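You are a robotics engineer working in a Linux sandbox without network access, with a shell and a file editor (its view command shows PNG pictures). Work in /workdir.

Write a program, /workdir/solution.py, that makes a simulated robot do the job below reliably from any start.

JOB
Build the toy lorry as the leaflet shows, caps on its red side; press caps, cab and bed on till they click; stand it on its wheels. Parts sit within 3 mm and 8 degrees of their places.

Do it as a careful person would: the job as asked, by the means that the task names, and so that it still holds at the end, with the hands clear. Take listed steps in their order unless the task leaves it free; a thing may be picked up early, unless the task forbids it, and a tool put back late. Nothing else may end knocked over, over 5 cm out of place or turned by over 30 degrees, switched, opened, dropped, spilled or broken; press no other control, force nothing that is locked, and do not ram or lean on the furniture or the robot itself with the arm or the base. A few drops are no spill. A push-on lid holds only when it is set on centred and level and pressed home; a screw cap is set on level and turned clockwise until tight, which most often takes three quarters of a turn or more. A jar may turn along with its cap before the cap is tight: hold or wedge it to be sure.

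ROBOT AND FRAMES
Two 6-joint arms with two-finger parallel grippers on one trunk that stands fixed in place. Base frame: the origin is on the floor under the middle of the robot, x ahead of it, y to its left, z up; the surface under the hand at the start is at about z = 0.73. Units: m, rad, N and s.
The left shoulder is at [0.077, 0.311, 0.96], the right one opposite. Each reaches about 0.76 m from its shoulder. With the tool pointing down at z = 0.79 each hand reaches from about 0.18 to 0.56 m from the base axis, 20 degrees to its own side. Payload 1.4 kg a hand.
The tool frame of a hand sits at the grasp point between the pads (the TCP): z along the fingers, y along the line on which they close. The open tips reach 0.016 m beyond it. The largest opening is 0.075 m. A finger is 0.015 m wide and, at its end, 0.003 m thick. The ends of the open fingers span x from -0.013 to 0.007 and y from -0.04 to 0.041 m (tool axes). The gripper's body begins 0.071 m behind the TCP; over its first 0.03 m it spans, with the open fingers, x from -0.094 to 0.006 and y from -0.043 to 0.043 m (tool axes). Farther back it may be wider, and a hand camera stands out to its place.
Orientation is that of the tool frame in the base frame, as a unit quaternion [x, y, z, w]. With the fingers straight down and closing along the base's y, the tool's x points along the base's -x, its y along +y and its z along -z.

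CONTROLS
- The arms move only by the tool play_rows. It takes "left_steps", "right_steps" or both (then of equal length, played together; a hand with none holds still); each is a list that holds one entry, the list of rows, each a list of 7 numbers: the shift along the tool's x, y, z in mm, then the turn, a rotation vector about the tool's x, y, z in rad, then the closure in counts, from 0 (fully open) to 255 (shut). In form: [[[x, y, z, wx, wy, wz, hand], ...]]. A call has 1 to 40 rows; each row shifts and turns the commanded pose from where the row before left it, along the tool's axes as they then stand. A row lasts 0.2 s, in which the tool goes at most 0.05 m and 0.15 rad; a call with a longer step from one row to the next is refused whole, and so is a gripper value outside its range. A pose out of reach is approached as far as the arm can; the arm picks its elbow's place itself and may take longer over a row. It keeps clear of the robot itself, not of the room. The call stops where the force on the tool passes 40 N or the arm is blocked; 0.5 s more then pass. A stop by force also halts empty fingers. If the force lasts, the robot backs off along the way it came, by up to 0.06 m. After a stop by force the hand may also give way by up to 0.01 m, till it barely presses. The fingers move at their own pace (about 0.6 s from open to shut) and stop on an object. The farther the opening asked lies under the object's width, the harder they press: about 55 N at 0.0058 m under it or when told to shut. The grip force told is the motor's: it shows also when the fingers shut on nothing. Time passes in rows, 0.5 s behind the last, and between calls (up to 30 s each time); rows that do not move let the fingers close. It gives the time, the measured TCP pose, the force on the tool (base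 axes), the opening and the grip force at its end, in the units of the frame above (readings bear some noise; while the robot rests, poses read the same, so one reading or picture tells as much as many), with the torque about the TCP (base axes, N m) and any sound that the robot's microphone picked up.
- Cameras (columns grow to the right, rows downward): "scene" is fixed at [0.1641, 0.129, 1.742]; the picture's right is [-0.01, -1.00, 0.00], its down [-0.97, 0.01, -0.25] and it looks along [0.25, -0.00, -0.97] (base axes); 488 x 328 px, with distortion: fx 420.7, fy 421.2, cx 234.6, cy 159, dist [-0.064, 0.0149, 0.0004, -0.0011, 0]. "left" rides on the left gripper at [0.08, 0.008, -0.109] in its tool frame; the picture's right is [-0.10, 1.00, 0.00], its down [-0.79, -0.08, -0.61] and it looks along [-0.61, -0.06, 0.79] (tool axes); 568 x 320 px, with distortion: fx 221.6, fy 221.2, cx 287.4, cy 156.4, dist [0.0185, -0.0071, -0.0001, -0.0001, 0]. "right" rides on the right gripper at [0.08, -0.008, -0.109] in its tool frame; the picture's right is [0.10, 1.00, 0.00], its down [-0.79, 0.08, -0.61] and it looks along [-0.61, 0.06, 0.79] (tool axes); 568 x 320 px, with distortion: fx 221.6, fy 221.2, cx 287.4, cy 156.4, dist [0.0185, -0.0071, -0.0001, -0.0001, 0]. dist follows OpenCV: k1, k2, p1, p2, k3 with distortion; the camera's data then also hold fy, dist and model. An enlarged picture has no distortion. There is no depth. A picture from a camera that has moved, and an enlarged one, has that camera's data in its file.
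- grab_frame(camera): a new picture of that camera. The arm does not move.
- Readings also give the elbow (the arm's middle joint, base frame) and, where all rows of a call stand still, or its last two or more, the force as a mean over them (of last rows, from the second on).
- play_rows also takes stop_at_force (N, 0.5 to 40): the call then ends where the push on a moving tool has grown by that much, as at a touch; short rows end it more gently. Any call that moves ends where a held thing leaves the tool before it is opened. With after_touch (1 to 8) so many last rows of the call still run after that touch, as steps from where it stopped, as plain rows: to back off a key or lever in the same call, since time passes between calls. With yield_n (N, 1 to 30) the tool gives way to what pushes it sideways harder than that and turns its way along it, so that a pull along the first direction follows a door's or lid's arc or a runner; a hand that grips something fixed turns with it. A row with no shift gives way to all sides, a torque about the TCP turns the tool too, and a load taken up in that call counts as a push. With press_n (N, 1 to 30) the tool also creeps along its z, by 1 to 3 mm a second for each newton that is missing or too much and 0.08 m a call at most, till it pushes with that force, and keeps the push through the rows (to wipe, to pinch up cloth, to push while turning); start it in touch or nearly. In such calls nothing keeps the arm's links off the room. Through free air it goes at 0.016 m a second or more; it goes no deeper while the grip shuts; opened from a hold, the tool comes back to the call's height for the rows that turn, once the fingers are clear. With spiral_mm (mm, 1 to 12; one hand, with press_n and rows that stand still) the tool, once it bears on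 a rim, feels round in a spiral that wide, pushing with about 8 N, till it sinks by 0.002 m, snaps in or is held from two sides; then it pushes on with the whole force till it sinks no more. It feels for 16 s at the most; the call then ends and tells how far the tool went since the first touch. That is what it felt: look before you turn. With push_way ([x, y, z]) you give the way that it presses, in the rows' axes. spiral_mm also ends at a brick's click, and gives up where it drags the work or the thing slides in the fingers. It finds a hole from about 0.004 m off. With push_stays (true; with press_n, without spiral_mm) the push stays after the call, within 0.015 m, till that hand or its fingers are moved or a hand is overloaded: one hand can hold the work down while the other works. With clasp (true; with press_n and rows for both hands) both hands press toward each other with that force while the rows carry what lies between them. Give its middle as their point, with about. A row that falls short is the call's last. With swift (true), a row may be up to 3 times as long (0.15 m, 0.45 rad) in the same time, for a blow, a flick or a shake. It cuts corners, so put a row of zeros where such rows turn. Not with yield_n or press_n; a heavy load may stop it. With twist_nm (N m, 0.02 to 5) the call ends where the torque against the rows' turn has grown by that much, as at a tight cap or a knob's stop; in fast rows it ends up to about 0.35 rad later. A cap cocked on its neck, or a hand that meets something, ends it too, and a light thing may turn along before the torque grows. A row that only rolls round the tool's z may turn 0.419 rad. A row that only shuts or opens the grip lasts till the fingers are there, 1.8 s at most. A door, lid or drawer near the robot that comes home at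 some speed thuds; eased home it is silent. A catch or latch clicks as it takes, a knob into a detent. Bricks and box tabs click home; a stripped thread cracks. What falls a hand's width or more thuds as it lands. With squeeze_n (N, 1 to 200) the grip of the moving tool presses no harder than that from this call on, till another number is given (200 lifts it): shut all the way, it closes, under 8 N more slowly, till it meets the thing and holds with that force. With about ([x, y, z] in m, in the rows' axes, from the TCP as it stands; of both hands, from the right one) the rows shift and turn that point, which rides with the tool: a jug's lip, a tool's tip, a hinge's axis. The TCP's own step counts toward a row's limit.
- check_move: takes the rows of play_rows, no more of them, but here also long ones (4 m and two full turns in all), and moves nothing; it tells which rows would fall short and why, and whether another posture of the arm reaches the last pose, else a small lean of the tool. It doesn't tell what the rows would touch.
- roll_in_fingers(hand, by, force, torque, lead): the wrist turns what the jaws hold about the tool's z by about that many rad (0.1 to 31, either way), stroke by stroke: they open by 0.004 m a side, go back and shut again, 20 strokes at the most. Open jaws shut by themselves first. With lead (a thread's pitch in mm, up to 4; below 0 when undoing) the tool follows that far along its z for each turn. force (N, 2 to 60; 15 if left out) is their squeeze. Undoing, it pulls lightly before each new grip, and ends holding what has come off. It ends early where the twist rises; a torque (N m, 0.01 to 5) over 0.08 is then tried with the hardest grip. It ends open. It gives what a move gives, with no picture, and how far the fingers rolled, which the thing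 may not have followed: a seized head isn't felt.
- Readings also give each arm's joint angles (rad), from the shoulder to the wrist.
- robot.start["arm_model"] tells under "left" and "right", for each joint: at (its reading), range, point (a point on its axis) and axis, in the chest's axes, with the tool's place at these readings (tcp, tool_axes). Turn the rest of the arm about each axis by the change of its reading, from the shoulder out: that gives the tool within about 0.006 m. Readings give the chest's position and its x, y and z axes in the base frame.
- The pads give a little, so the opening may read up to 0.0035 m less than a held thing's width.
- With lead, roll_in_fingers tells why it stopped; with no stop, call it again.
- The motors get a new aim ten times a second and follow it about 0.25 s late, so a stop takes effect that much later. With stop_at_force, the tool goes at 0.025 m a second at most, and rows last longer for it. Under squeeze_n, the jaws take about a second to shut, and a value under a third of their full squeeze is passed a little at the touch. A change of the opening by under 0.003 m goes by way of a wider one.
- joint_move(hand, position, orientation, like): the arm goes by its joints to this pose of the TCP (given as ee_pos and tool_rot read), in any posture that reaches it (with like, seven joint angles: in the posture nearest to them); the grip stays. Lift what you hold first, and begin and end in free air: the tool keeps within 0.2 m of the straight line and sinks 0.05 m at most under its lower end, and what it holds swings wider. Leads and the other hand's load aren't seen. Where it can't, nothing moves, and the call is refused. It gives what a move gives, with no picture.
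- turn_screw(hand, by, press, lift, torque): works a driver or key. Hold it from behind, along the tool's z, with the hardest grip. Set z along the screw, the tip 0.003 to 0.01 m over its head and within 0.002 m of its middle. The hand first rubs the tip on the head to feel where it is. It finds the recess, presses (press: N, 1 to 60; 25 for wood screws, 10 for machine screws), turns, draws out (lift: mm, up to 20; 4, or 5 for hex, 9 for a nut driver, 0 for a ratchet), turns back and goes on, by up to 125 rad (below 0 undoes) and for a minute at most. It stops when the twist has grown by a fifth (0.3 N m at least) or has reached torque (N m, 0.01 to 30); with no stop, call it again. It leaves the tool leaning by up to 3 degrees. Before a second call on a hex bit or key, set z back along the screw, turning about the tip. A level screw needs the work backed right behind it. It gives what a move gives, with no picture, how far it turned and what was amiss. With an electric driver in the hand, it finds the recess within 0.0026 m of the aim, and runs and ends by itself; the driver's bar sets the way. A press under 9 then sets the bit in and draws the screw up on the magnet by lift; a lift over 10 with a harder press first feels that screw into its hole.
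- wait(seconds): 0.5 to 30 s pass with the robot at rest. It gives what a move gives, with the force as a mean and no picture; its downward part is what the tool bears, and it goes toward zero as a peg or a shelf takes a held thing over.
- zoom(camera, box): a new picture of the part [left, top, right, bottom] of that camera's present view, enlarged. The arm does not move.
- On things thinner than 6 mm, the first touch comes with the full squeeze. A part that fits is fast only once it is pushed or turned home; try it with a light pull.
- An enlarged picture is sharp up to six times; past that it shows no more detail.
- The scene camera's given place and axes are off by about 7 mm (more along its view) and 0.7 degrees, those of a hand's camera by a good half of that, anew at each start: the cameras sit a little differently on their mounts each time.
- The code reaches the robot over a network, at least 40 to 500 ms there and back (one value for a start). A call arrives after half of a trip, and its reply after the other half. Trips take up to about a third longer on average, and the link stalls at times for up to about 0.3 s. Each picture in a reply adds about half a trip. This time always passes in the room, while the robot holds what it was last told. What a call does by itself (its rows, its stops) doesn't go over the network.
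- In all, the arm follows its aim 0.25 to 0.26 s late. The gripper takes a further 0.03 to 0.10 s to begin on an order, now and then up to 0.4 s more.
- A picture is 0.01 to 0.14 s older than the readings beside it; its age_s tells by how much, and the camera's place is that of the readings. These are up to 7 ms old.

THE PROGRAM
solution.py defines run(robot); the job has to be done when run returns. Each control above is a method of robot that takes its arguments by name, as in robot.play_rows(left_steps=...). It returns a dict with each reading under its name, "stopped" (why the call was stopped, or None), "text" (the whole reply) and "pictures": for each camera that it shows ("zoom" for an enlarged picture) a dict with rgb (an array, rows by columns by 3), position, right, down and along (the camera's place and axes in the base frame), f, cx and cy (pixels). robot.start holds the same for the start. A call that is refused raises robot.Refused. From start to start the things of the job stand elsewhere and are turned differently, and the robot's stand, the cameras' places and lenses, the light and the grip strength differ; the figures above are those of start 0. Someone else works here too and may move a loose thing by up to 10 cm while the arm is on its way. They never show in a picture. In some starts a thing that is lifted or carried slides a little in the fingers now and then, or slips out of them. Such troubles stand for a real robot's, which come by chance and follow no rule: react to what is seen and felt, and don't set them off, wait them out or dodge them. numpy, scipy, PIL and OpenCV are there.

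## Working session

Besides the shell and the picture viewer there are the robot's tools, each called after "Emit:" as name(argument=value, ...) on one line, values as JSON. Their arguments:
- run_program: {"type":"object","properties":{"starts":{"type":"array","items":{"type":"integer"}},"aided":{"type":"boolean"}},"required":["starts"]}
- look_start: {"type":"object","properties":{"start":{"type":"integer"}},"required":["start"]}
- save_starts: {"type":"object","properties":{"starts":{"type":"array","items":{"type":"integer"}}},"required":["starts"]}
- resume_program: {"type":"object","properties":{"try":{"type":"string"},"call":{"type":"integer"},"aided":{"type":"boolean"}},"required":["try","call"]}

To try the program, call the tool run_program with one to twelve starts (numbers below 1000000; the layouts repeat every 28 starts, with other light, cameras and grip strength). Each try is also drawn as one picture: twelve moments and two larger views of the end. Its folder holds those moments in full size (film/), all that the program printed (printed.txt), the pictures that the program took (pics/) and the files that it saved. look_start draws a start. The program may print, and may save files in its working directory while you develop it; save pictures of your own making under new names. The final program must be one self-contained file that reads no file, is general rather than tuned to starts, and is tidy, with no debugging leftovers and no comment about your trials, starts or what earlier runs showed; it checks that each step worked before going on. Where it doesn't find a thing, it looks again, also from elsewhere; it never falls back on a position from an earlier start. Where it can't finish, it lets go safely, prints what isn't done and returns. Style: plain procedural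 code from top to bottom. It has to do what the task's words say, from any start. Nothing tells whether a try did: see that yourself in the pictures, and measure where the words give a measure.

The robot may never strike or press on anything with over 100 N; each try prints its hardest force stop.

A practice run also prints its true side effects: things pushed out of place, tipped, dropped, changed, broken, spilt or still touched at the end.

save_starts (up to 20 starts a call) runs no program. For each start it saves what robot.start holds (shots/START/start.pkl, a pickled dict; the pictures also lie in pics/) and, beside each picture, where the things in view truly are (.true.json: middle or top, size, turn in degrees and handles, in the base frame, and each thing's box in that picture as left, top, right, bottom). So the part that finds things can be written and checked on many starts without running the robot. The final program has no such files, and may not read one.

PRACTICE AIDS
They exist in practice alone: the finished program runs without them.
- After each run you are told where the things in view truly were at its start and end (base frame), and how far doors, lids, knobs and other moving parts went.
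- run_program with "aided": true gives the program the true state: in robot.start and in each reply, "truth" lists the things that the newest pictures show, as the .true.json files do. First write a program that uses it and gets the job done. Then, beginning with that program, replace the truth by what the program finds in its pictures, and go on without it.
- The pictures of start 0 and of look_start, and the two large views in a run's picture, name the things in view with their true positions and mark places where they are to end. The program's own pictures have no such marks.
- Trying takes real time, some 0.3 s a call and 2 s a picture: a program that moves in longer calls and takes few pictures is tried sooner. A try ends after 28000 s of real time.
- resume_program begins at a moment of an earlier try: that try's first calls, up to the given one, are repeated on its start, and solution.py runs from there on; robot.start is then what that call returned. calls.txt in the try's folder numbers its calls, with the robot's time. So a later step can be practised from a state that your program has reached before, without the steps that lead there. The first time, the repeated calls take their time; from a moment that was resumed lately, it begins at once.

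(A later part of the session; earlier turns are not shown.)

Emit:
run_program(starts=[4])

```text
start 4: the program ran to its end; ended at 2 s after 11 calls; force stops 0; side effects: none; picture: runs/003_start4/film.png
truly, at the start (base frame, m): lorry chassis middle [0.322, -0.036, 0.742], turned -116.0 degrees; steel axle middle [0.55, 0.015, 0.799], turned -90.0 degrees; toy wheel middle [0.494, 0.093, 0.737], turned 84.0 degrees; short spacer middle [0.459, 0.018, 0.737], turned 36.0 degrees; toy wheel middle [0.427, 0.342, 0.737], turned 103.0 degrees; short spacer middle [0.6, 0.176, 0.737], turned -134.0 degrees; steel axle middle [0.55, -0.095, 0.799], turned -90.0 degrees; toy wheel middle [0.329, 0.137, 0.737], turned 15.0 degrees; short spacer middle [0.42, 0.201, 0.737], turned -98.0 degrees; toy wheel middle [0.557, 0.277, 0.737], turned 12.0 degrees; short spacer middle [0.411, -0.081, 0.737], turned -113.0 degrees; red cap middle [0.455, -0.266, 0.737], turned 148.0 degrees; red cap middle [0.338, -0.197, 0.737], turned -125.0 degrees; lorry cab middle [0.415, -0.193, 0.755], turned -15.0 degrees; load bed middle [0.561, -0.284, 0.744], turned 62.0 degrees
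truly, at the end (base frame, m): lorry chassis middle [0.322, -0.036, 0.742], turned -116.0 degrees; steel axle middle [0.55, 0.015, 0.799], turned -90.0 degrees; toy wheel middle [0.494, 0.093, 0.737], turned 84.0 degrees; short spacer middle [0.459, 0.018, 0.737], turned 36.0 degrees; toy wheel middle [0.427, 0.342, 0.737], turned 103.0 degrees; short spacer middle [0.6, 0.176, 0.737], turned -134.0 degrees; steel axle middle [0.55, -0.095, 0.799], turned -90.0 degrees; toy wheel middle [0.329, 0.137, 0.737], turned 15.0 degrees; short spacer middle [0.42, 0.201, 0.737], turned -98.0 degrees; toy wheel middle [0.557, 0.277, 0.737], turned 12.0 degrees; short spacer middle [0.411, -0.081, 0.737], turned -113.0 degrees; red cap middle [0.455, -0.266, 0.737], turned 148.0 degrees; red cap middle [0.338, -0.197, 0.737], turned -125.0 degrees; lorry cab middle [0.415, -0.193, 0.755], turned -15.0 degrees; load bed middle [0.561, -0.284, 0.744], turned 62.0 degrees
'cy': 322.2, 'age_s': 0.036}
5.37 times; it has an f, cx and cy of its own
leaf (327, 488, 3) {'position': array([-0.0488, -0.7181,  1.0454]), 'right': array([ 0.8452, -0.5344,  0.    ]), 'down': array([-0.1039, -0.1643, -0.9809]), 'along': array([ 0.5242,  0.8291, -0.1943]), 'f': 2323.3, 'cx': -222.0, 'cy': 158.2, 'age_s': 0.036}
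5.43 times; it has an f, cx and cy of its own
leaf (327, 488, 3) {'position': array([-0.0488, -0.7181,  1.0454]), 'right': array([ 0.8452, -0.5344,  0.    ]), 'down': array([-0.1039, -0.1643, -0.9809]), 'along': array([ 0.5242,  0.8291, -0.1943]), 'f': 2303.3, 'cx': -602.2, 'cy': 131.1, 'age_s': 0.047}
5.38 times; it has an f, cx and cy of its own
leaf (327, 488, 3) {'position': array([-0.0488, -0.7181,  1.0454]), 'right': array([ 0.8452, -0.5344,  0.    ]), 'down': array([-0.1039, -0.1643, -0.9809]), 'along': array([ 0.5242,  0.8291, -0.1943]), 'f': 2323.3, 'cx': -167.7, 'cy': -5.3, 'age_s': 0.037}
5.43 times; it has an f, cx and cy of its own
leaf (327, 488, 3) {'position': array([-0.0488, -0.7181,  1.0454]), 'right': array([ 0.8452, -0.5344,  0.    ]), 'down': array([-0.1039, -0.1643, -0.9809]), 'along': array([ 0.5242,  0.8291, -0.1943]), 'f': 2306.7, 'cx': -493.2, 'cy': -5.2, 'age_s': 0.038}
5.39 times; it has an f, cx and cy of its own
jig (327, 488, 3) {'position': array([-0.0488, -0.7181,  1.0454]), 'right': array([ 0.8452, -0.5344,  0.    ]), 'down': array([-0.1039, -0.1643, -0.9809]), 'along': array([ 0.5242,  0.8291, -0.1943]), 'f': 1546.6, 'cx': -30.6, 'cy': 32.6, 'age_s': 0.048}
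3.61 times; it has an f, cx and cy of its own
ch (327, 488, 3) {'position': array([-0.0488, -0.7181,  1.0454]), 'right': array([ 0.8452, -0.5344,  0.    ]), 'down': array([-0.1039, -0.1643, -0.9809]), 'along': array([ 0.5242,  0.8291, -0.1943]), 'f': 2323.3, 'cx': 377.9, 'cy': -222.7, 'age_s': 0.025}
5.43 times; it has an f, cx and cy of its own
cab (327, 488, 3) {'position': array([-0.0488, -0.7181,  1.0454]), 'right': array([ 0.8452, -0.5344,  0.    ]), 'down': array([-0.1039, -0.1643, -0.9809]), 'along': array([ 0.5242,  0.8291, -0.1943]), 'f': 2296.8, 'cx': -164.4, 'cy': -327.6, 'age_s': 0.049}
5.37 times; it has an f, cx and cy of its own
bed (327, 488, 3) {'position': array([-0.0488, -0.7181,  1.0454]), 'right': array([ 0.8452, -0.5344,  0.    ]), 'down': array([-0.1039, -0.1643, -0.9809]), 'along': array([ 0.5242,  0.8291, -0.1943]), 'f': 2261.3, 'cx': -699.0, 'cy': -324.8, 'age_s': 0.036}
5.28 times; it has an f, cx and cy of its own
```

```bash
cd /workdir; ls runs/003_start4/ runs/003_start4/pics; cat > mont.py <<'E'
import sys,cv2,numpy as np,glob
def mont(files,cols,out,scale=1,label=True):
    ims=[cv2.imread(f) if isinstance(f,str) else f for f in files]
    ims=[cv2.resize(i,None,fx=scale,fy=scale,interpolation=cv2.INTER_CUBIC if scale>1 else cv2.INTER_AREA) for i in ims]
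    h=max(i.shape[0] for i in ims); w=max(i.shape[1] for i in ims)
    rows=(len(ims)+cols-1)//cols
    m=np.zeros((rows*h,cols*w,3),np.uint8)
    for k,i in enumerate(ims):
        if label and isinstance(files[k],str):
            i=i.copy(); cv2.putText(i,files[k].split('/')[-1][:-4],(3,12),0,0.45,(0,255,255),1)
        m[k//cols*h:k//cols*h+i.shape[0],k%cols*w:k%cols*w+i.shape[1]]=i
    cv2.imwrite(out,m)
if __name__=='__main__':
    mont(sys.argv[4:],int(sys.argv[2]),sys.argv[1],float(sys.argv[3]))
E
python3 mont.py v/m.png 2 1.6 $(ls runs/003_start4/pics/*zoom*.png | sed -n 2,7p); python3 mont.py v/m2.png 2 1.6 $(ls runs/003_start4/pics/*zoom*.png | sed -n 8,11p)
```

```text
runs/003_start4/:
calls.txt
film
film.png
pics
printed.txt
solution.py

runs/003_start4/pics:
000_left.json
000_left.png
000_right.json
000_right.png
000_scene.json
000_scene.png
001_zoom.json
001_zoom.png
002_zoom.json
002_zoom.png
003_zoom.json
003_zoom.png
004_zoom.json
004_zoom.png
005_zoom.json
005_zoom.png
006_zoom.json
006_zoom.png
007_zoom.json
007_zoom.png
008_zoom.json
008_zoom.png
009_zoom.json
009_zoom.png
010_zoom.json
010_zoom.png
011_zoom.json
011_zoom.png
```

View /workdir/v/m.png

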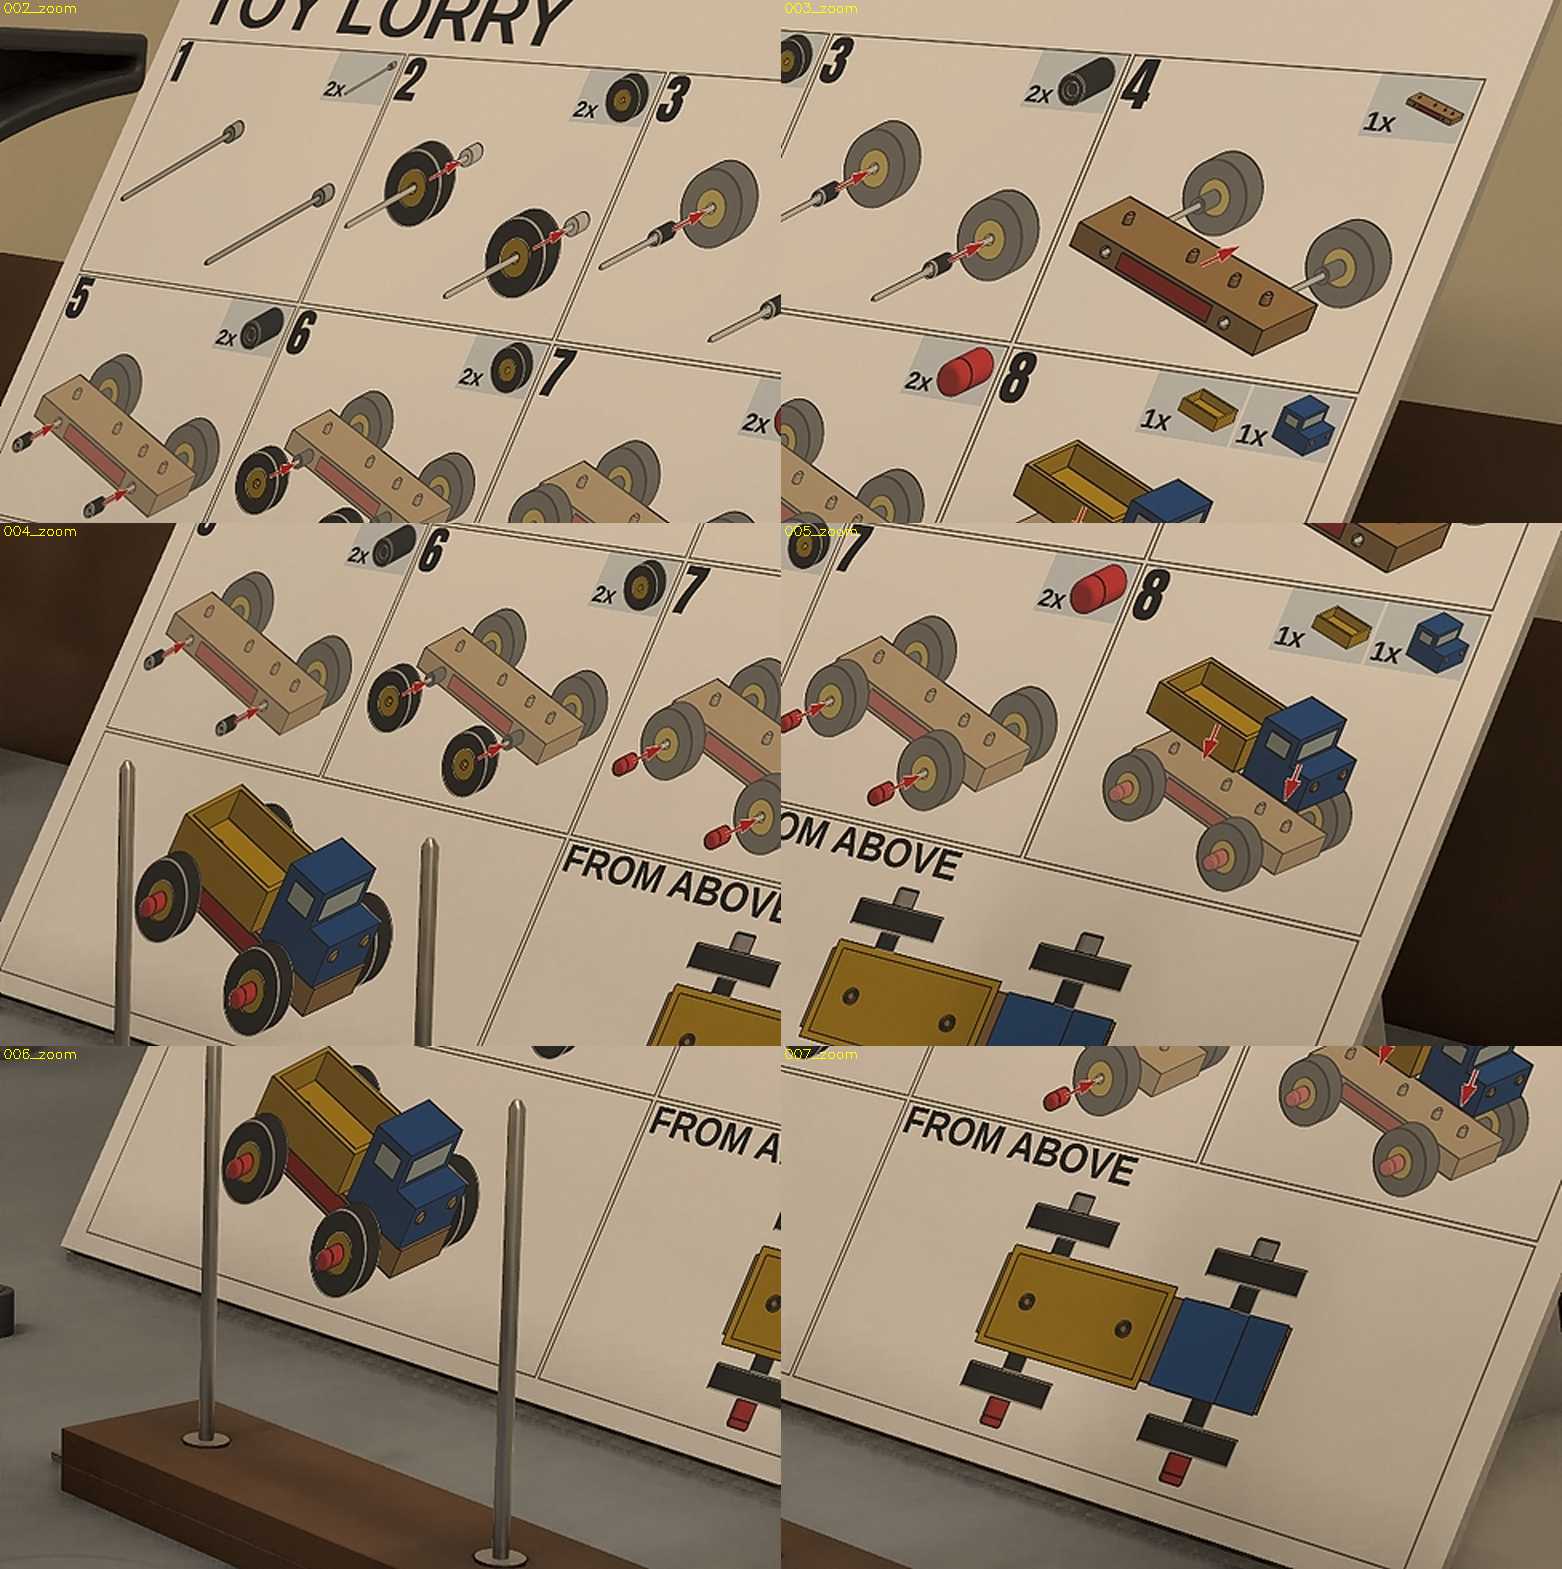

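View /workdir/v/m2.png

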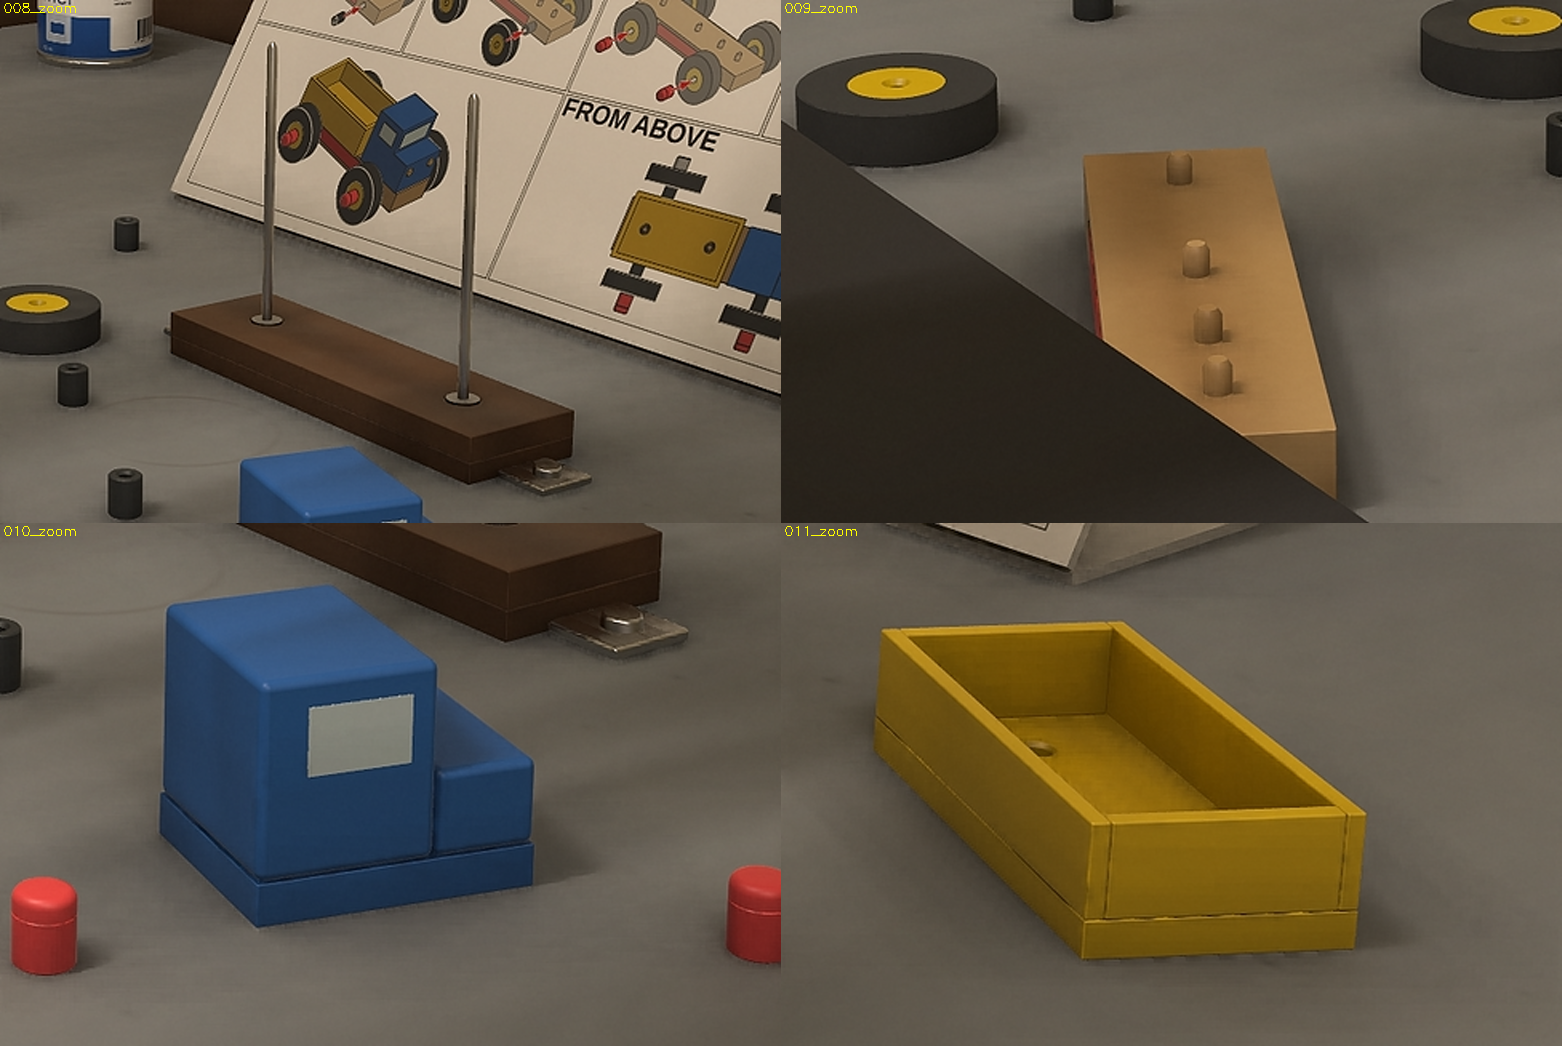

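View /workdir/runs/003_start4/film.png

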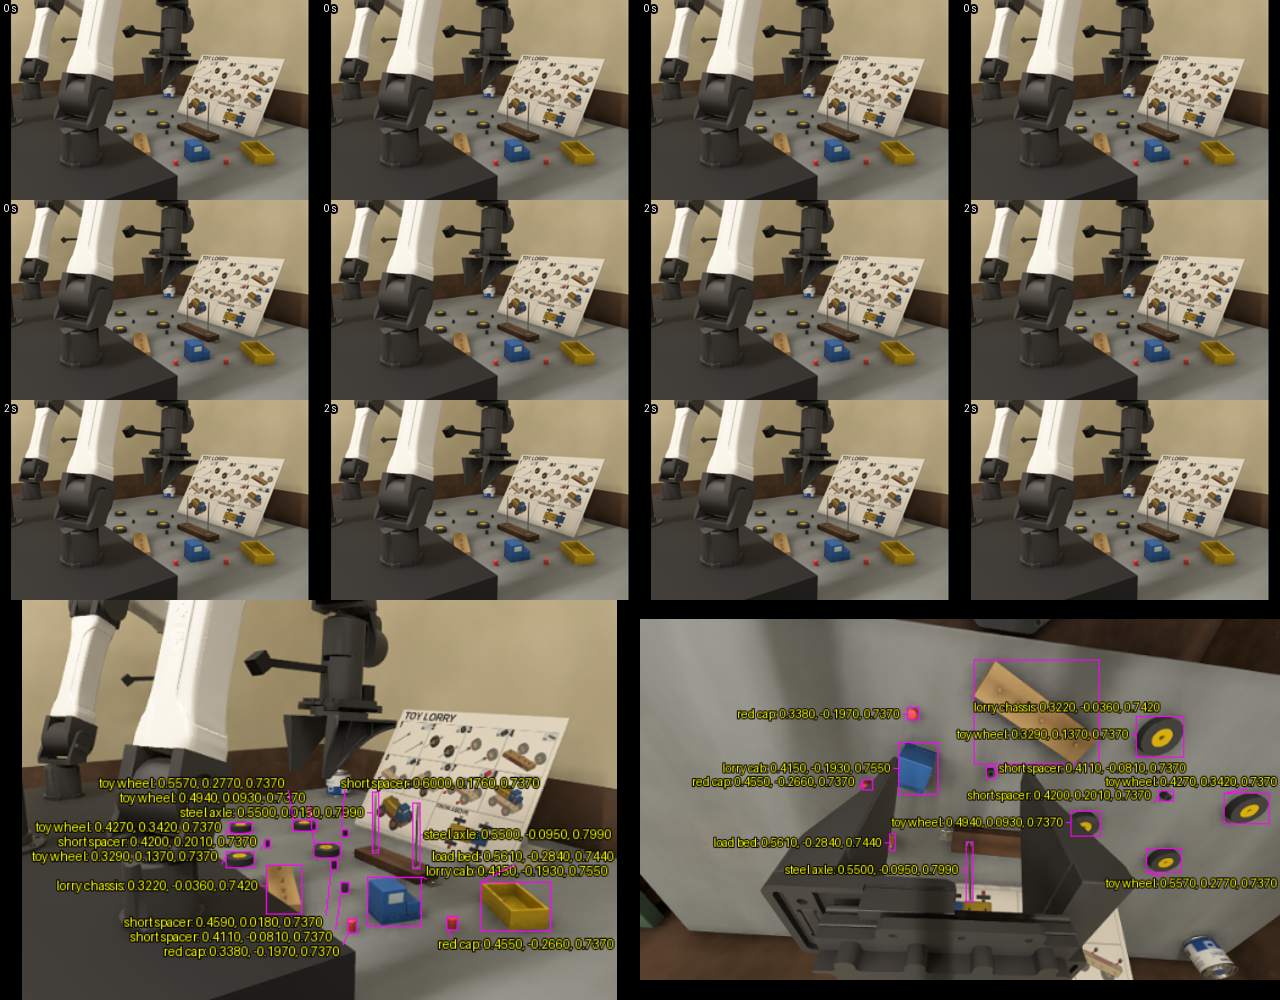

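```bash
cd /workdir; cat > solution.py <<'E'
import numpy as np, cv2, time, os, sys
from scipy.spatial.transform import Rotation as Ro
def run(robot):
    print(os.getcwd(), sys.path, os.listdir('.'), [a for a in dir(robot) if not a.startswith('_')])
    def mv(rows, **k):
        t=time.time()
        r = robot.play_rows(right_steps=[rows], **k)
        print(np.array(rows).sum(0)[:6], '->', r['right_ee_pos'], np.round(Ro.from_quat(r['right_tool_rot']).as_euler('xyz',degrees=True),2), r['right_contact_force'], r['right_joint angles'], r['t'], list(r['pictures']), round(time.time()-t,2))
        return r
    r=mv([[0,0,0,0,0,0,0]])
    print(r['text']); print(r.keys())
    r=mv([[0,0,20,0,0,0,0]]*3)
    r=mv([[0,0,0,0,0,0,0]]*3)
    for d in [1,1,1,1,1,1,-1,-1,-1,-1,-1,-1,-1,-1,-1,-1]:
        r=mv([[d,0,0,0,0,0,0]])
    for d in [1,1,1,1,1,1,-1,-1,-1,-1,-1,-1,-1,-1,-1,-1]:
        r=mv([[0,d,0,0,0,0,0]])
    for d in [1,1,1,1,1,1,-1,-1,-1,-1,-1,-1,-1,-1,-1,-1]:
        r=mv([[0,0,d,0,0,0,0]])
    print(robot.check_move(right_steps=[[[0,0,0,0,1.5,0,0]]]))
    print(robot.check_move(right_steps=[[[0,0,0,0,-1.5,0,0]]]))
    print(robot.wait(seconds=0.5)['text'])
    r=robot.grab_frame(camera='right'); print(r.keys(), r['text'])
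    r=robot.zoom(camera='right',box=[200,100,380,220]); print(r.keys(), r['text'], r['pictures']['zoom']['rgb'].shape)
    r=robot.zoom(camera='right',box=[200,100,300,220]); print(r.keys(), r['text'], r['pictures']['zoom']['rgb'].shape)
    r=robot.zoom(camera='right',box=[0,0,568,320]); print(r.keys(), r['text'], r['pictures']['zoom']['rgb'].shape)
E
```

```text
(no output)
```

Emit:
run_program(starts=[4], aided=true)

```text
start 4: the program ran to its end; ended at 46 s after 58 calls; force stops 0; side effects: none; picture: runs/004_start4/film.png
truly, at the start (base frame, m): lorry chassis middle [0.322, -0.036, 0.742], turned -116.0 degrees; steel axle middle [0.55, 0.015, 0.799], turned -90.0 degrees; toy wheel middle [0.494, 0.093, 0.737], turned 84.0 degrees; short spacer middle [0.459, 0.018, 0.737], turned 36.0 degrees; toy wheel middle [0.427, 0.342, 0.737], turned 103.0 degrees; short spacer middle [0.6, 0.176, 0.737], turned -134.0 degrees; steel axle middle [0.55, -0.095, 0.799], turned -90.0 degrees; toy wheel middle [0.329, 0.137, 0.737], turned 15.0 degrees; short spacer middle [0.42, 0.201, 0.737], turned -98.0 degrees; toy wheel middle [0.557, 0.277, 0.737], turned 12.0 degrees; short spacer middle [0.411, -0.081, 0.737], turned -113.0 degrees; red cap middle [0.455, -0.266, 0.737], turned 148.0 degrees; red cap middle [0.338, -0.197, 0.737], turned -125.0 degrees; lorry cab middle [0.415, -0.193, 0.755], turned -15.0 degrees; load bed middle [0.561, -0.284, 0.744], turned 62.0 degrees
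truly, at the end (base frame, m): lorry chassis middle [0.322, -0.036, 0.742], turned -116.0 degrees; steel axle middle [0.55, 0.015, 0.799], turned -90.0 degrees; toy wheel middle [0.494, 0.093, 0.737], turned 84.0 degrees; short spacer middle [0.459, 0.018, 0.737], turned 36.0 degrees; toy wheel middle [0.427, 0.342, 0.737], turned 103.0 degrees; short spacer middle [0.6, 0.176, 0.737], turned -134.0 degrees; steel axle middle [0.55, -0.095, 0.799], turned -90.0 degrees; toy wheel middle [0.329, 0.137, 0.737], turned 15.0 degrees; short spacer middle [0.42, 0.201, 0.737], turned -98.0 degrees; toy wheel middle [0.557, 0.277, 0.737], turned 12.0 degrees; short spacer middle [0.411, -0.081, 0.737], turned -113.0 degrees; red cap middle [0.455, -0.266, 0.737], turned 148.0 degrees; red cap middle [0.338, -0.197, 0.737], turned -125.0 degrees; lorry cab middle [0.415, -0.193, 0.755], turned -15.0 degrees; load bed middle [0.561, -0.284, 0.744], turned 62.0 degrees
z': [0.738, 0.86]}, {'name': 'toy wheel', 'centre': [0.329, 0.137, 0.737], 'size': [0.052, 0.052, 0.014], 'yaw': 15.0, 'tilt': 0, 'foot_top_z': [0.73, 0.744]}, {'name': 'short spacer', 'centre': [0.42, 0.201, 0.737], 'size': [0.011, 0.011, 0.014], 'yaw': -98.0, 'tilt': 0, 'foot_top_z': [0.73, 0.744]}, {'name': 'toy wheel', 'centre': [0.557, 0.277, 0.737], 'size': [0.052, 0.052, 0.014], 'yaw': 12.0, 'tilt': 0, 'foot_top_z': [0.73, 0.744]}, {'name': 'short spacer', 'centre': [0.411, -0.081, 0.737], 'size': [0.011, 0.011, 0.014], 'yaw': -113.0, 'tilt': 0, 'foot_top_z': [0.73, 0.744]}, {'name': 'red cap', 'centre': [0.455, -0.266, 0.737], 'size': [0.012, 0.012, 0.015], 'yaw': 148.0, 'tilt': 0, 'foot_top_z': [0.73, 0.745]}, {'name': 'red cap', 'centre': [0.338, -0.197, 0.737], 'size': [0.012, 0.012, 0.015], 'yaw': -125.0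, 'tilt': 0, 'foot_top_z': [0.73, 0.745]}, {'name': 'lorry cab', 'centre': [0.415, -0.193, 0.755], 'size': [0.06, 0.046, 0.05], 'yaw': -15.0, 'tilt': 0, 'foot_top_z': [0.73, 0.78]}, {'name': 'load bed', 'centre': [0.561, -0.284, 0.744], 'size': [0.1, 0.054, 0.028], 'yaw': 62.0, 'tilt': 0, 'foot_top_z': [0.73, 0.758]}], 'pictures': {}}
t: 44.9
left_ee_pos: [0.3326, 0.5166, 0.9497]
left_tool_rot: [-0.002, 1.0, 0.007, 0.001]
left_contact_force: [0.8, 0.1, -0.4]
left_mean force: [0.01, 0.16, 0.15]
left_moment: [0.02, -0.01, -0.02]
left_width: 0.075
left_grip_force: 0.1
left_joint angles: [-0.595, 0.428, 0.0, 1.424, 1.281, 1.581, -0.592]
left_elbow: [0.1669, 0.3731, 1.1999]
right_ee_pos: [0.3123, -0.1274, 0.8901]
right_tool_rot: [0.0, 1.0, 0.004, -0.002]
right_contact_force: [-0.8, -1.1, -0.7]
right_mean force: [-0.75, -0.23, -0.62]
right_moment: [0.03, -0.01, -0.04]
right_width: 0.075
right_grip_force: 0.1
right_joint angles: [0.524, 0.321, 0.0, 1.812, 1.007, 1.562, 0.522]
right_elbow: [0.15, -0.248, 1.2098]
chest position: [-0.0, 0.0001, 0.9599]
chest axes: [[1.0, 0.0, 0.0], [0.0, 1.0, 0.0], [0.0, 0.0, 1.0]]
dict_keys(['stopped', 'text', 'taken', 'truth', 'pictures']) taken
dict_keys(['stopped', 'text', '2.66 times; it has an f, cx and cy of its own', 'truth', 'pictures']) 2.66 times; it has an f, cx and cy of its own (319, 568, 3)
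dict_keys(['stopped', 'text', '2.66 times; it has an f, cx and cy of its own', 'truth', 'pictures']) 2.66 times; it has an f, cx and cy of its own (319, 568, 3)
dict_keys(['stopped', 'text', '1.00 times; it has an f, cx and cy of its own', 'truth', 'pictures']) 1.00 times; it has an f, cx and cy of its own (319, 568, 3)
```

```bash
cd /workdir; d=$(ls -d runs/* | tail -1); cat $d/printed.txt | cut -c1-900; ls $d/pics | wc -l; head -5 $d/calls.txt
```

```text
[0 0 0 0 0 0] -> [0.3098, -0.1243, 0.9506] [ 179.31    0.35 -179.77] [0.0, 0.3, -0.4] [0.536, 0.264, 0.0, 1.642, 1.225, 1.562, 0.531] 0.8 [] 0.52
t: 0.8
left_ee_pos: [0.3325, 0.5166, 0.9497]
left_tool_rot: [-0.002, 1.0, 0.007, 0.001]
left_contact_force: [0.0, -0.1, -0.4]
left_mean force: [-0.31, 0.16, -0.26]
left_moment: [0.02, -0.01, 0.04]
left_width: 0.075
left_grip_force: 0.1
left_joint angles: [-0.595, 0.426, 0.0, 1.426, 1.281, 1.581, -0.592]
left_elbow: [0.1669, 0.373, 1.2]
right_ee_pos: [0.3098, -0.1243, 0.9506]
right_tool_rot: [-0.002, 1.0, 0.006, 0.003]
right_contact_force: [0.0, 0.3, -0.4]
right_mean force: [0.01, 0.23, 0.11]
right_moment: [-0.01, -0.02, -0.03]
right_width: 0.075
right_grip_force: 0.0
right_joint angles: [0.536, 0.264, 0.0, 1.642, 1.225, 1.562, 0.531]
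right_elbow: [0.136, -0.2549, 1.215]
right joints allow a turn about the tool's z of: [1.571, -2.793]
chest position: [-0.0, 0.0001, 0.9599]
chest axes: [[1.0, 0.0, 0.0], [0.0, 1.0, 0.0], [0.0, 0.0, 1.0]]
dict_keys(['stopped', 'text', 't', 'left_ee_pos', 'left_tool_rot', 'left_contact_force', 'left_mean force', 'left_moment', 'left_width', 'left_grip_force', 'left_joint angles', 'left_elbow', 'right_ee_pos', 'right_tool_rot', 'right_contact_force', 'right_mean force', 'right_moment', 'right_width', 'right_grip_force', 'right_joint angles', 'right_elbow', "right joints allow a turn about the tool's z of", 'chest position', 'chest axes', 'truth', 'pictures'])
[ 0  0 60  0  0  0] -> [0.3121, -0.1215, 0.8958] [ 178.86    1.03 -179.67] [1.5, 0.6, 0.5] [0.539, 0.304, 0.0, 1.808, 1.004, 1.562, 0.534] 2.0 [] 0.75
[0 0 0 0 0 0] -> [0.312, -0.1218, 0.8957] [ 178.86    0.92 -179.78] [1.0, 0.1, 0.9] [0.538, 0.304, 0.0, 1.81, 1.004, 1.562, 0.534] 3.3 [] 0.72
[1 0 0 0 0 0] -> [0.3102, -0.1226, 0.8942] [ 178.97    0.69 -179.66] [1.2, -0.3, 1.6] [0.539, 0.304, 0.0, 1.817, 1.002, 1.562, 0.534] 4.1 [] 0.46
[1 0 0 0 0 0] -> [0.3091, -0.1225, 0.8931] [ 179.08    0.58 -179.66] [2.0, -0.8, -0.5] [0.541, 0.304, 0.0, 1.822, 0.998, 1.562, 0.536] 5.0 [] 0.39
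[1 0 0 0 0 0] -> [0.3084, -0.1233, 0.8926] [ 179.2     0.35 -179.66] [0.2, 0.4, 0.7] [0.539, 0.304, 0.0, 1.824, 1.0, 1.562, 0.534] 5.8 [] 0.39
[1 0 0 0 0 0] -> [0.3077, -0.1235, 0.8918] [ 179.2     0.35 -179.66] [0.5, 0.3, 0.1] [0.541, 0.304, 0.0, 1.827, 0.998, 1.562, 0.536] 6.6 [] 0.79
[1 0 0 0 0 0] -> [0.306, -0.1239, 0.8909] [ 1.7943e+02  1.2000e-01 -1.7966e+02] [0.9, 0.7, 0.2] [0.541, 0.304, 0.0, 1.833, 0.998, 1.562, 0.536] 7.5 [] 0.36
[1 0 0 0 0 0] -> [0.3055, -0.1239, 0.8906] [ 179.43    0.   -179.54] [0.6, 1.5, -0.6] [0.543, 0.304, 0.0, 1.834, 0.998, 1.562, 0.536] 8.3 [] 0.47
[-1  0  0  0  0  0] -> [0.3056, -0.124, 0.8906] [ 179.43    0.   -179.54] [2.5, 0.5, -0.2] [0.543, 0.304, 0.0, 1.834, 0.998, 1.562, 0.536] 9.1 [] 0.36
[-1  0  0  0  0  0] -> [0.3056, -0.1243, 0.8904] [ 179.43    0.   -179.66] [-0.2, -0.2, 0.4] [0.541, 0.304, 0.0, 1.834, 0.998, 1.562, 0.536] 10.0 [] 0.48
[-1  0  0  0  0  0] -> [0.3061, -0.1255, 0.8906] [ 1.7954e+02 -1.1000e-01 -1.7977e+02] [-1.4, -1.5, 0.0] [0.538, 0.304, 0.0, 1.834, 0.998, 1.562, 0.534] 10.8 [] 0.48
[-1  0  0  0  0  0] -> [0.3059, -0.1251, 0.8906] [ 179.43    0.   -179.66] [-0.3, -0.9, 0.1] [0.539, 0.304, 0.0, 1.834, 0.998, 1.562, 0.534] 11.7 [] 0.73
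[-1  0  0  0  0  0] -> [0.3061, -0.1254, 0.8905] [ 1.7943e+02 -1.1000e-01 -1.7977e+02] [-0.3, 0.2, 0.0] [0.539, 0.304, 0.0, 1.834, 0.998, 1.562, 0.534] 12.5 [] 0.44
[-1  0  0  0  0  0] -> [0.3069, -0.1244, 0.8909] [ 1.7943e+02  1.2000e-01 -1.7966e+02] [-2.3, -0.5, -0.9] [0.539, 0.305, 0.0, 1.831, 0.998, 1.562, 0.534] 13.3 [] 0.48
[-1  0  0  0  0  0] -> [0.3075, -0.1246, 0.8909] [ 179.31    0.23 -179.77] [-1.5, -1.1, 0.0] [0.538, 0.305, 0.0, 1.831, 0.998, 1.562, 0.534] 14.2 [] 0.33
[-1  0  0  0  0  0] -> [0.3094, -0.124, 0.8914] [ 179.31    0.34 -179.89] [-1.7, -1.3, -0.3] [0.536, 0.309, 0.0, 1.824, 0.998, 1.562, 0.534] 15.0 [] 0.46
[-1  0  0  0  0  0] -> [0.31, -0.1239, 0.8909] [ 179.31    0.34 -179.89] [-1.9, -0.3, 0.2] [0.536, 0.312, 0.0, 1.82, 0.998, 1.562, 0.534] 15.8 [] 0.37
[-1  0  0  0  0  0] -> [0.3107, -0.1237, 0.8907] [ 179.31    0.34 -179.89] [-2.7, -2.3, -0.2] [0.534, 0.314, 0.0, 1.819, 0.998, 1.562, 0.532] 16.7 [] 0.58
[0 1 0 0 0 0] -> [0.3119, -0.1229, 0.8914] [ 179.2     0.46 -179.89] [-1.6, -0.6, -1.0] [0.536, 0.316, 0.0, 1.813, 0.998, 1.562, 0.534] 17.5 [] 0.35
[0 1 0 0 0 0] -> [0.3121, -0.1224, 0.8913] [ 179.08    0.46 -179.77] [-1.4, -1.3, -0.3] [0.536, 0.318, 0.0, 1.812, 0.998, 1.562, 0.534] 18.4 [] 0.39
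[0 1 0 0 0 0] -> [0.3128, -0.1209, 0.892] [ 179.08    0.46 -179.66] [-2.2, 0.1, -0.5] [0.539, 0.319, 0.0, 1.805, 1.0, 1.562, 0.534] 19.2 [] 0.48
[0 1 0 0 0 0] -> [0.3132, -0.1205, 0.8918] [ 179.08    0.58 -179.66] [-1.1, -0.5, -0.2] [0.539, 0.321, 0.0, 1.803, 1.0, 1.562, 0.534] 20.0 [] 0.57
[0 1 0 0 0 0] -> [0.3136, -0.1201, 0.8916] [ 179.08    0.58 -179.66] [-0.7, -1.6, -0.5] [0.541, 0.323, 0.0, 1.801, 1.0, 1.562, 0.534] 20.9 [] 0.37
[0 1 0 0 0 0] -> [0.3134, -0.1194, 0.8918] [ 179.08    0.58 -179.66] [-0.5, -1.1, 0.0] [0.541, 0.323, 0.0, 1.801, 1.0, 1.562, 0.536] 21.7 [] 0.7
[ 0 -1  0  0  0  0] -> [0.3136, -0.1196, 0.8919] [ 179.08    0.58 -179.66] [-1.0, -1.6, -0.2] [0.541, 0.323, 0.0, 1.801, 1.0, 1.562, 0.534] 22.5 [] 0.48
[ 0 -1  0  0  0  0] -> [0.3139, -0.1199, 0.892] [ 178.97    0.58 -179.66] [0.0, -0.1, 0.2] [0.539, 0.323, 0.0, 1.801, 1.0, 1.562, 0.534] 23.4 [] 0.35
[ 0 -1  0  0  0  0] -> [0.3138, -0.1203, 0.8917] [ 179.08    0.58 -179.66] [-1.0, 0.2, 0.2] [0.539, 0.323, 0.0, 1.801, 1.0, 1.562, 0.534] 24.2 [] 0.43
[ 0 -1  0  0  0  0] -> [0.314, -0.1205, 0.8918] [ 179.08    0.57 -179.78] [-1.1, 0.2, -0.3] [0.538, 0.323, 0.0, 1.801, 1.0, 1.562, 0.534] 25.0 [] 0.52
[ 0 -1  0  0  0  0] -> [0.3145, -0.1208, 0.8919] [ 179.08    0.57 -179.89] [-0.1, -0.4, 0.4] [0.536, 0.323, 0.0, 1.801, 1.0, 1.562, 0.534] 25.9 [] 0.51
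[ 0 -1  0  0  0  0] -> [0.3144, -0.121, 0.892] [ 179.08    0.57 -179.89] [1.2, 1.0, 0.3] [0.536, 0.323, 0.0, 1.801, 1.0, 1.562, 0.534] 26.8 [] 0.51
[ 0 -1  0  0  0  0] -> [0.3146, -0.121, 0.8919] [ 179.08    0.57 -179.89] [0.0, 0.8, 0.4] [0.536, 0.323, 0.0, 1.801, 1.0, 1.562, 0.534] 27.6 [] 0.66
[ 0 -1  0  0  0  0] -> [0.3151, -0.122, 0.892] [179.08   0.57 180.  ] [0.3, -0.4, 0.7] [0.532, 0.323, 0.0, 1.801, 1.0, 1.562, 0.532] 28.5 [] 0.36
[ 0 -1  0  0  0  0] -> [0.3151, -0.123, 0.8917] [179.08   0.57 180.  ] [-0.5, 0.5, 0.2] [0.531, 0.323, 0.0, 1.803, 1.0, 1.562, 0.531] 29.3 [] 0.51
[ 0 -1  0  0  0  0] -> [0.3152, -0.1241, 0.8914] [179.2    0.46 180.  ] [0.5, 0.6, 0.5] [0.527, 0.323, 0.0, 1.805, 1.0, 1.562, 0.527] 30.1 [] 0.48
[0 0 1 0 0 0] -> [0.3153, -0.1252, 0.8909] [179.2    0.34 180.  ] [1.1, 1.2, 0.3] [0.525, 0.323, 0.0, 1.806, 0.998, 1.562, 0.525] 31.0 [] 0.49
[0 0 1 0 0 0] -> [0.315, -0.1252, 0.8904] [179.2    0.34 180.  ] [0.6, 0.4, 0.1] [0.525, 0.323, 0.0, 1.808, 0.997, 1.562, 0.525] 31.8 [] 0.5
[0 0 1 0 0 0] -> [0.3146, -0.1254, 0.8899] [179.2    0.34 180.  ] [0.9, 0.6, 0.4] [0.525, 0.323, 0.0, 1.812, 0.997, 1.562, 0.525] 32.6 [] 0.79
[0 0 1 0 0 0] -> [0.3145, -0.126, 0.8887] [179.2    0.34 180.  ] [-0.3, 0.7, 0.3] [0.524, 0.323, 0.0, 1.815, 0.991, 1.562, 0.524] 33.5 [] 0.54
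[0 0 1 0 0 0] -> [0.3146, -0.126, 0.8882] [179.2    0.34 180.  ] [0.3, 1.0, -0.3] [0.524, 0.323, 0.0, 1.817, 0.988, 1.562, 0.524] 34.3 [] 0.56
[0 0 1 0 0 0] -> [0.3144, -0.1262, 0.8869] [ 179.2     0.34 -179.89] [-1.1, -0.4, 0.8] [0.524, 0.323, 0.0, 1.822, 0.983, 1.562, 0.522] 35.1 [] 0.53
[ 0  0 -1  0  0  0] -> [0.314, -0.1263, 0.887] [179.2    0.34 180.  ] [-0.7, -0.8, -0.4] [0.524, 0.323, 0.0, 1.822, 0.984, 1.562, 0.524] 36.0 [] 0.47
[ 0  0 -1  0  0  0] -> [0.314, -0.1263, 0.887] [179.2    0.34 180.  ] [-0.4, 0.7, 0.0] [0.524, 0.323, 0.0, 1.822, 0.984, 1.562, 0.524] 36.8 [] 0.53
[ 0  0 -1  0  0  0] -> [0.314, -0.1264, 0.8871] [179.2    0.34 180.  ] [-0.5, 0.0, -0.2] [0.524, 0.323, 0.0, 1.822, 0.984, 1.562, 0.524] 37.6 [] 0.78
[ 0  0 -1  0  0  0] -> [0.3139, -0.1265, 0.8872] [179.31   0.34 180.  ] [-1.1, 0.3, -0.5] [0.524, 0.323, 0.0, 1.822, 0.986, 1.562, 0.524] 38.5 [] 0.52
[ 0  0 -1  0  0  0] -> [0.313, -0.1268, 0.8876] [179.43   0.23 180.  ] [0.3, 0.6, -0.6] [0.524, 0.323, 0.0, 1.822, 0.99, 1.562, 0.524] 39.3 [] 0.45
[ 0  0 -1  0  0  0] -> [0.3125, -0.1271, 0.8878] [179.31   0.   180.  ] [-0.7, 0.1, -0.2] [0.524, 0.323, 0.0, 1.822, 0.991, 1.562, 0.524] 40.2 [] 0.51
[ 0  0 -1  0  0  0] -> [0.3118, -0.1275, 0.8881] [ 179.54   -0.23 -179.88] [0.6, 0.5, -1.4] [0.524, 0.323, 0.0, 1.82, 0.997, 1.562, 0.524] 41.0 [] 0.54
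[ 0  0 -1  0  0  0] -> [0.3118, -0.1278, 0.8883] [ 179.54   -0.23 -180.  ] [0.1, 0.0, 0.0] [0.524, 0.321, 0.0, 1.82, 0.998, 1.562, 0.522] 41.8 [] 0.48
[ 0  0 -1  0  0  0] -> [0.3117, -0.1275, 0.8892] [ 179.54   -0.23 -180.  ] [-0.3, -0.6, -0.9] [0.524, 0.321, 0.0, 1.815, 1.004, 1.562, 0.524] 42.7 [] 0.76
[ 0  0 -1  0  0  0] -> [0.3122, -0.1274, 0.89] [ 179.54   -0.23 -180.  ] [-0.6, 0.6, -0.8] [0.524, 0.321, 0.0, 1.812, 1.007, 1.562, 0.522] 43.5 [] 0.52
{'stopped': None, 'text': 'right hand would fall short: row 1 (row 1: joint 4 at its end (1 is at the shoulder); short by 0.001 m and 0.977 rad; no clear posture reaches the last pose from here)', 'right hand would fall short': 'row 1 (row 1: joint 4 at its end (1 is at the shoulder); short by 0.001 m and 0.977 rad; no clear posture reaches the last pose from here)', 'truth': [{'name': 'lorry chassis', 'centre': [0.322, -0.036, 0.742], 'size': [0.17, 0.044, 0.025], 'yaw': -116.0, 'tilt': 0, 'foot_top_z': [0.73, 0.755]}, {'name': 'steel axle', 'centre': [0.55, 0.015, 0.799], 'size': [0.012, 0.012, 0.122], 'yaw': -90.0, 'tilt': 0, 'foot_top_z': [0.738, 0.86]}, {'name': 'toy wheel', 'centre': [0.494, 0.093, 0.737], 'size': [0.052, 0.052, 0.014], 'yaw': 84.0, 'tilt': 0, 'foot_top_z': [0.73, 0.744]}, {'name': 'short spacer', 'centre': [0.459, 0.018, 0.737], 'size': [0.011, 0.011, 0.014], 'yaw
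{'stopped': None, 'text': "right hand would fall short: row 1 (row 1: the arm would meet the robot's body; short by 0.0 m and 0.401 rad; no clear posture reaches the last pose from here; it does with the tool turned by [-0.017, 0.0, -0.262] rad about the base axes)", 'right hand would fall short': "row 1 (row 1: the arm would meet the robot's body; short by 0.0 m and 0.401 rad; no clear posture reaches the last pose from here; it does with the tool turned by [-0.017, 0.0, -0.262] rad about the base axes)", 'truth': [{'name': 'lorry chassis', 'centre': [0.322, -0.036, 0.742], 'size': [0.17, 0.044, 0.025], 'yaw': -116.0, 'tilt': 0, 'foot_top_z': [0.73, 0.755]}, {'name': 'steel axle', 'centre': [0.55, 0.015, 0.799], 'size': [0.012, 0.012, 0.122], 'yaw': -90.0, 'tilt': 0, 'foot_top_z': [0.738, 0.86]}, {'name': 'toy wheel', 'centre': [0.494, 0.093, 0.737], 'size': [0.052, 0.052, 0.014], 'yaw'
t: 44.9
left_ee_pos: [0.3326, 0.5166, 0.9497]
left_tool_rot: [-0.002, 1.0, 0.007, 0.001]
left_contact_force: [0.8, 0.1, -0.4]
left_mean force: [0.01, 0.16, 0.15]
left_moment: [0.02, -0.01, -0.02]
left_width: 0.075
left_grip_force: 0.1
left_joint angles: [-0.595, 0.428, 0.0, 1.424, 1.281, 1.581, -0.592]
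left_elbow: [0.1669, 0.3731, 1.1999]
right_ee_pos: [0.3123, -0.1274, 0.8901]
right_tool_rot: [0.0, 1.0, 0.004, -0.002]
right_contact_force: [-0.8, -1.1, -0.7]
right_mean force: [-0.75, -0.23, -0.62]
right_moment: [0.03, -0.01, -0.04]
right_width: 0.075
right_grip_force: 0.1
right_joint angles: [0.524, 0.321, 0.0, 1.812, 1.007, 1.562, 0.522]
right_elbow: [0.15, -0.248, 1.2098]
chest position: [-0.0, 0.0001, 0.9599]
chest axes: [[1.0, 0.0, 0.0], [0.0, 1.0, 0.0], [0.0, 0.0, 1.0]]
dict_keys(['stopped', 'text', 'taken', 'truth', 'pictures']) taken
dict_keys(['stopped', 'text', '2.66 times; it has an f, cx and cy of its own', 'truth', 'pictures']) 2.66 times; it has an f, cx and cy of its own (319, 568, 3)
dict_keys(['stopped', 'text', '2.66 times; it has an f, cx and cy of its own', 'truth', 'pictures']) 2.66 times; it has an f, cx and cy of its own (319, 568, 3)
dict_keys(['stopped', 'text', '1.00 times; it has an f, cx and cy of its own', 'truth', 'pictures']) 1.00 times; it has an f, cx and cy of its own (319, 568, 3)
14
1 0.8 s play_rows
2 2.0 s play_rows
3 3.3 s play_rows
4 4.1 s play_rows
5 5.0 s play_rows
```

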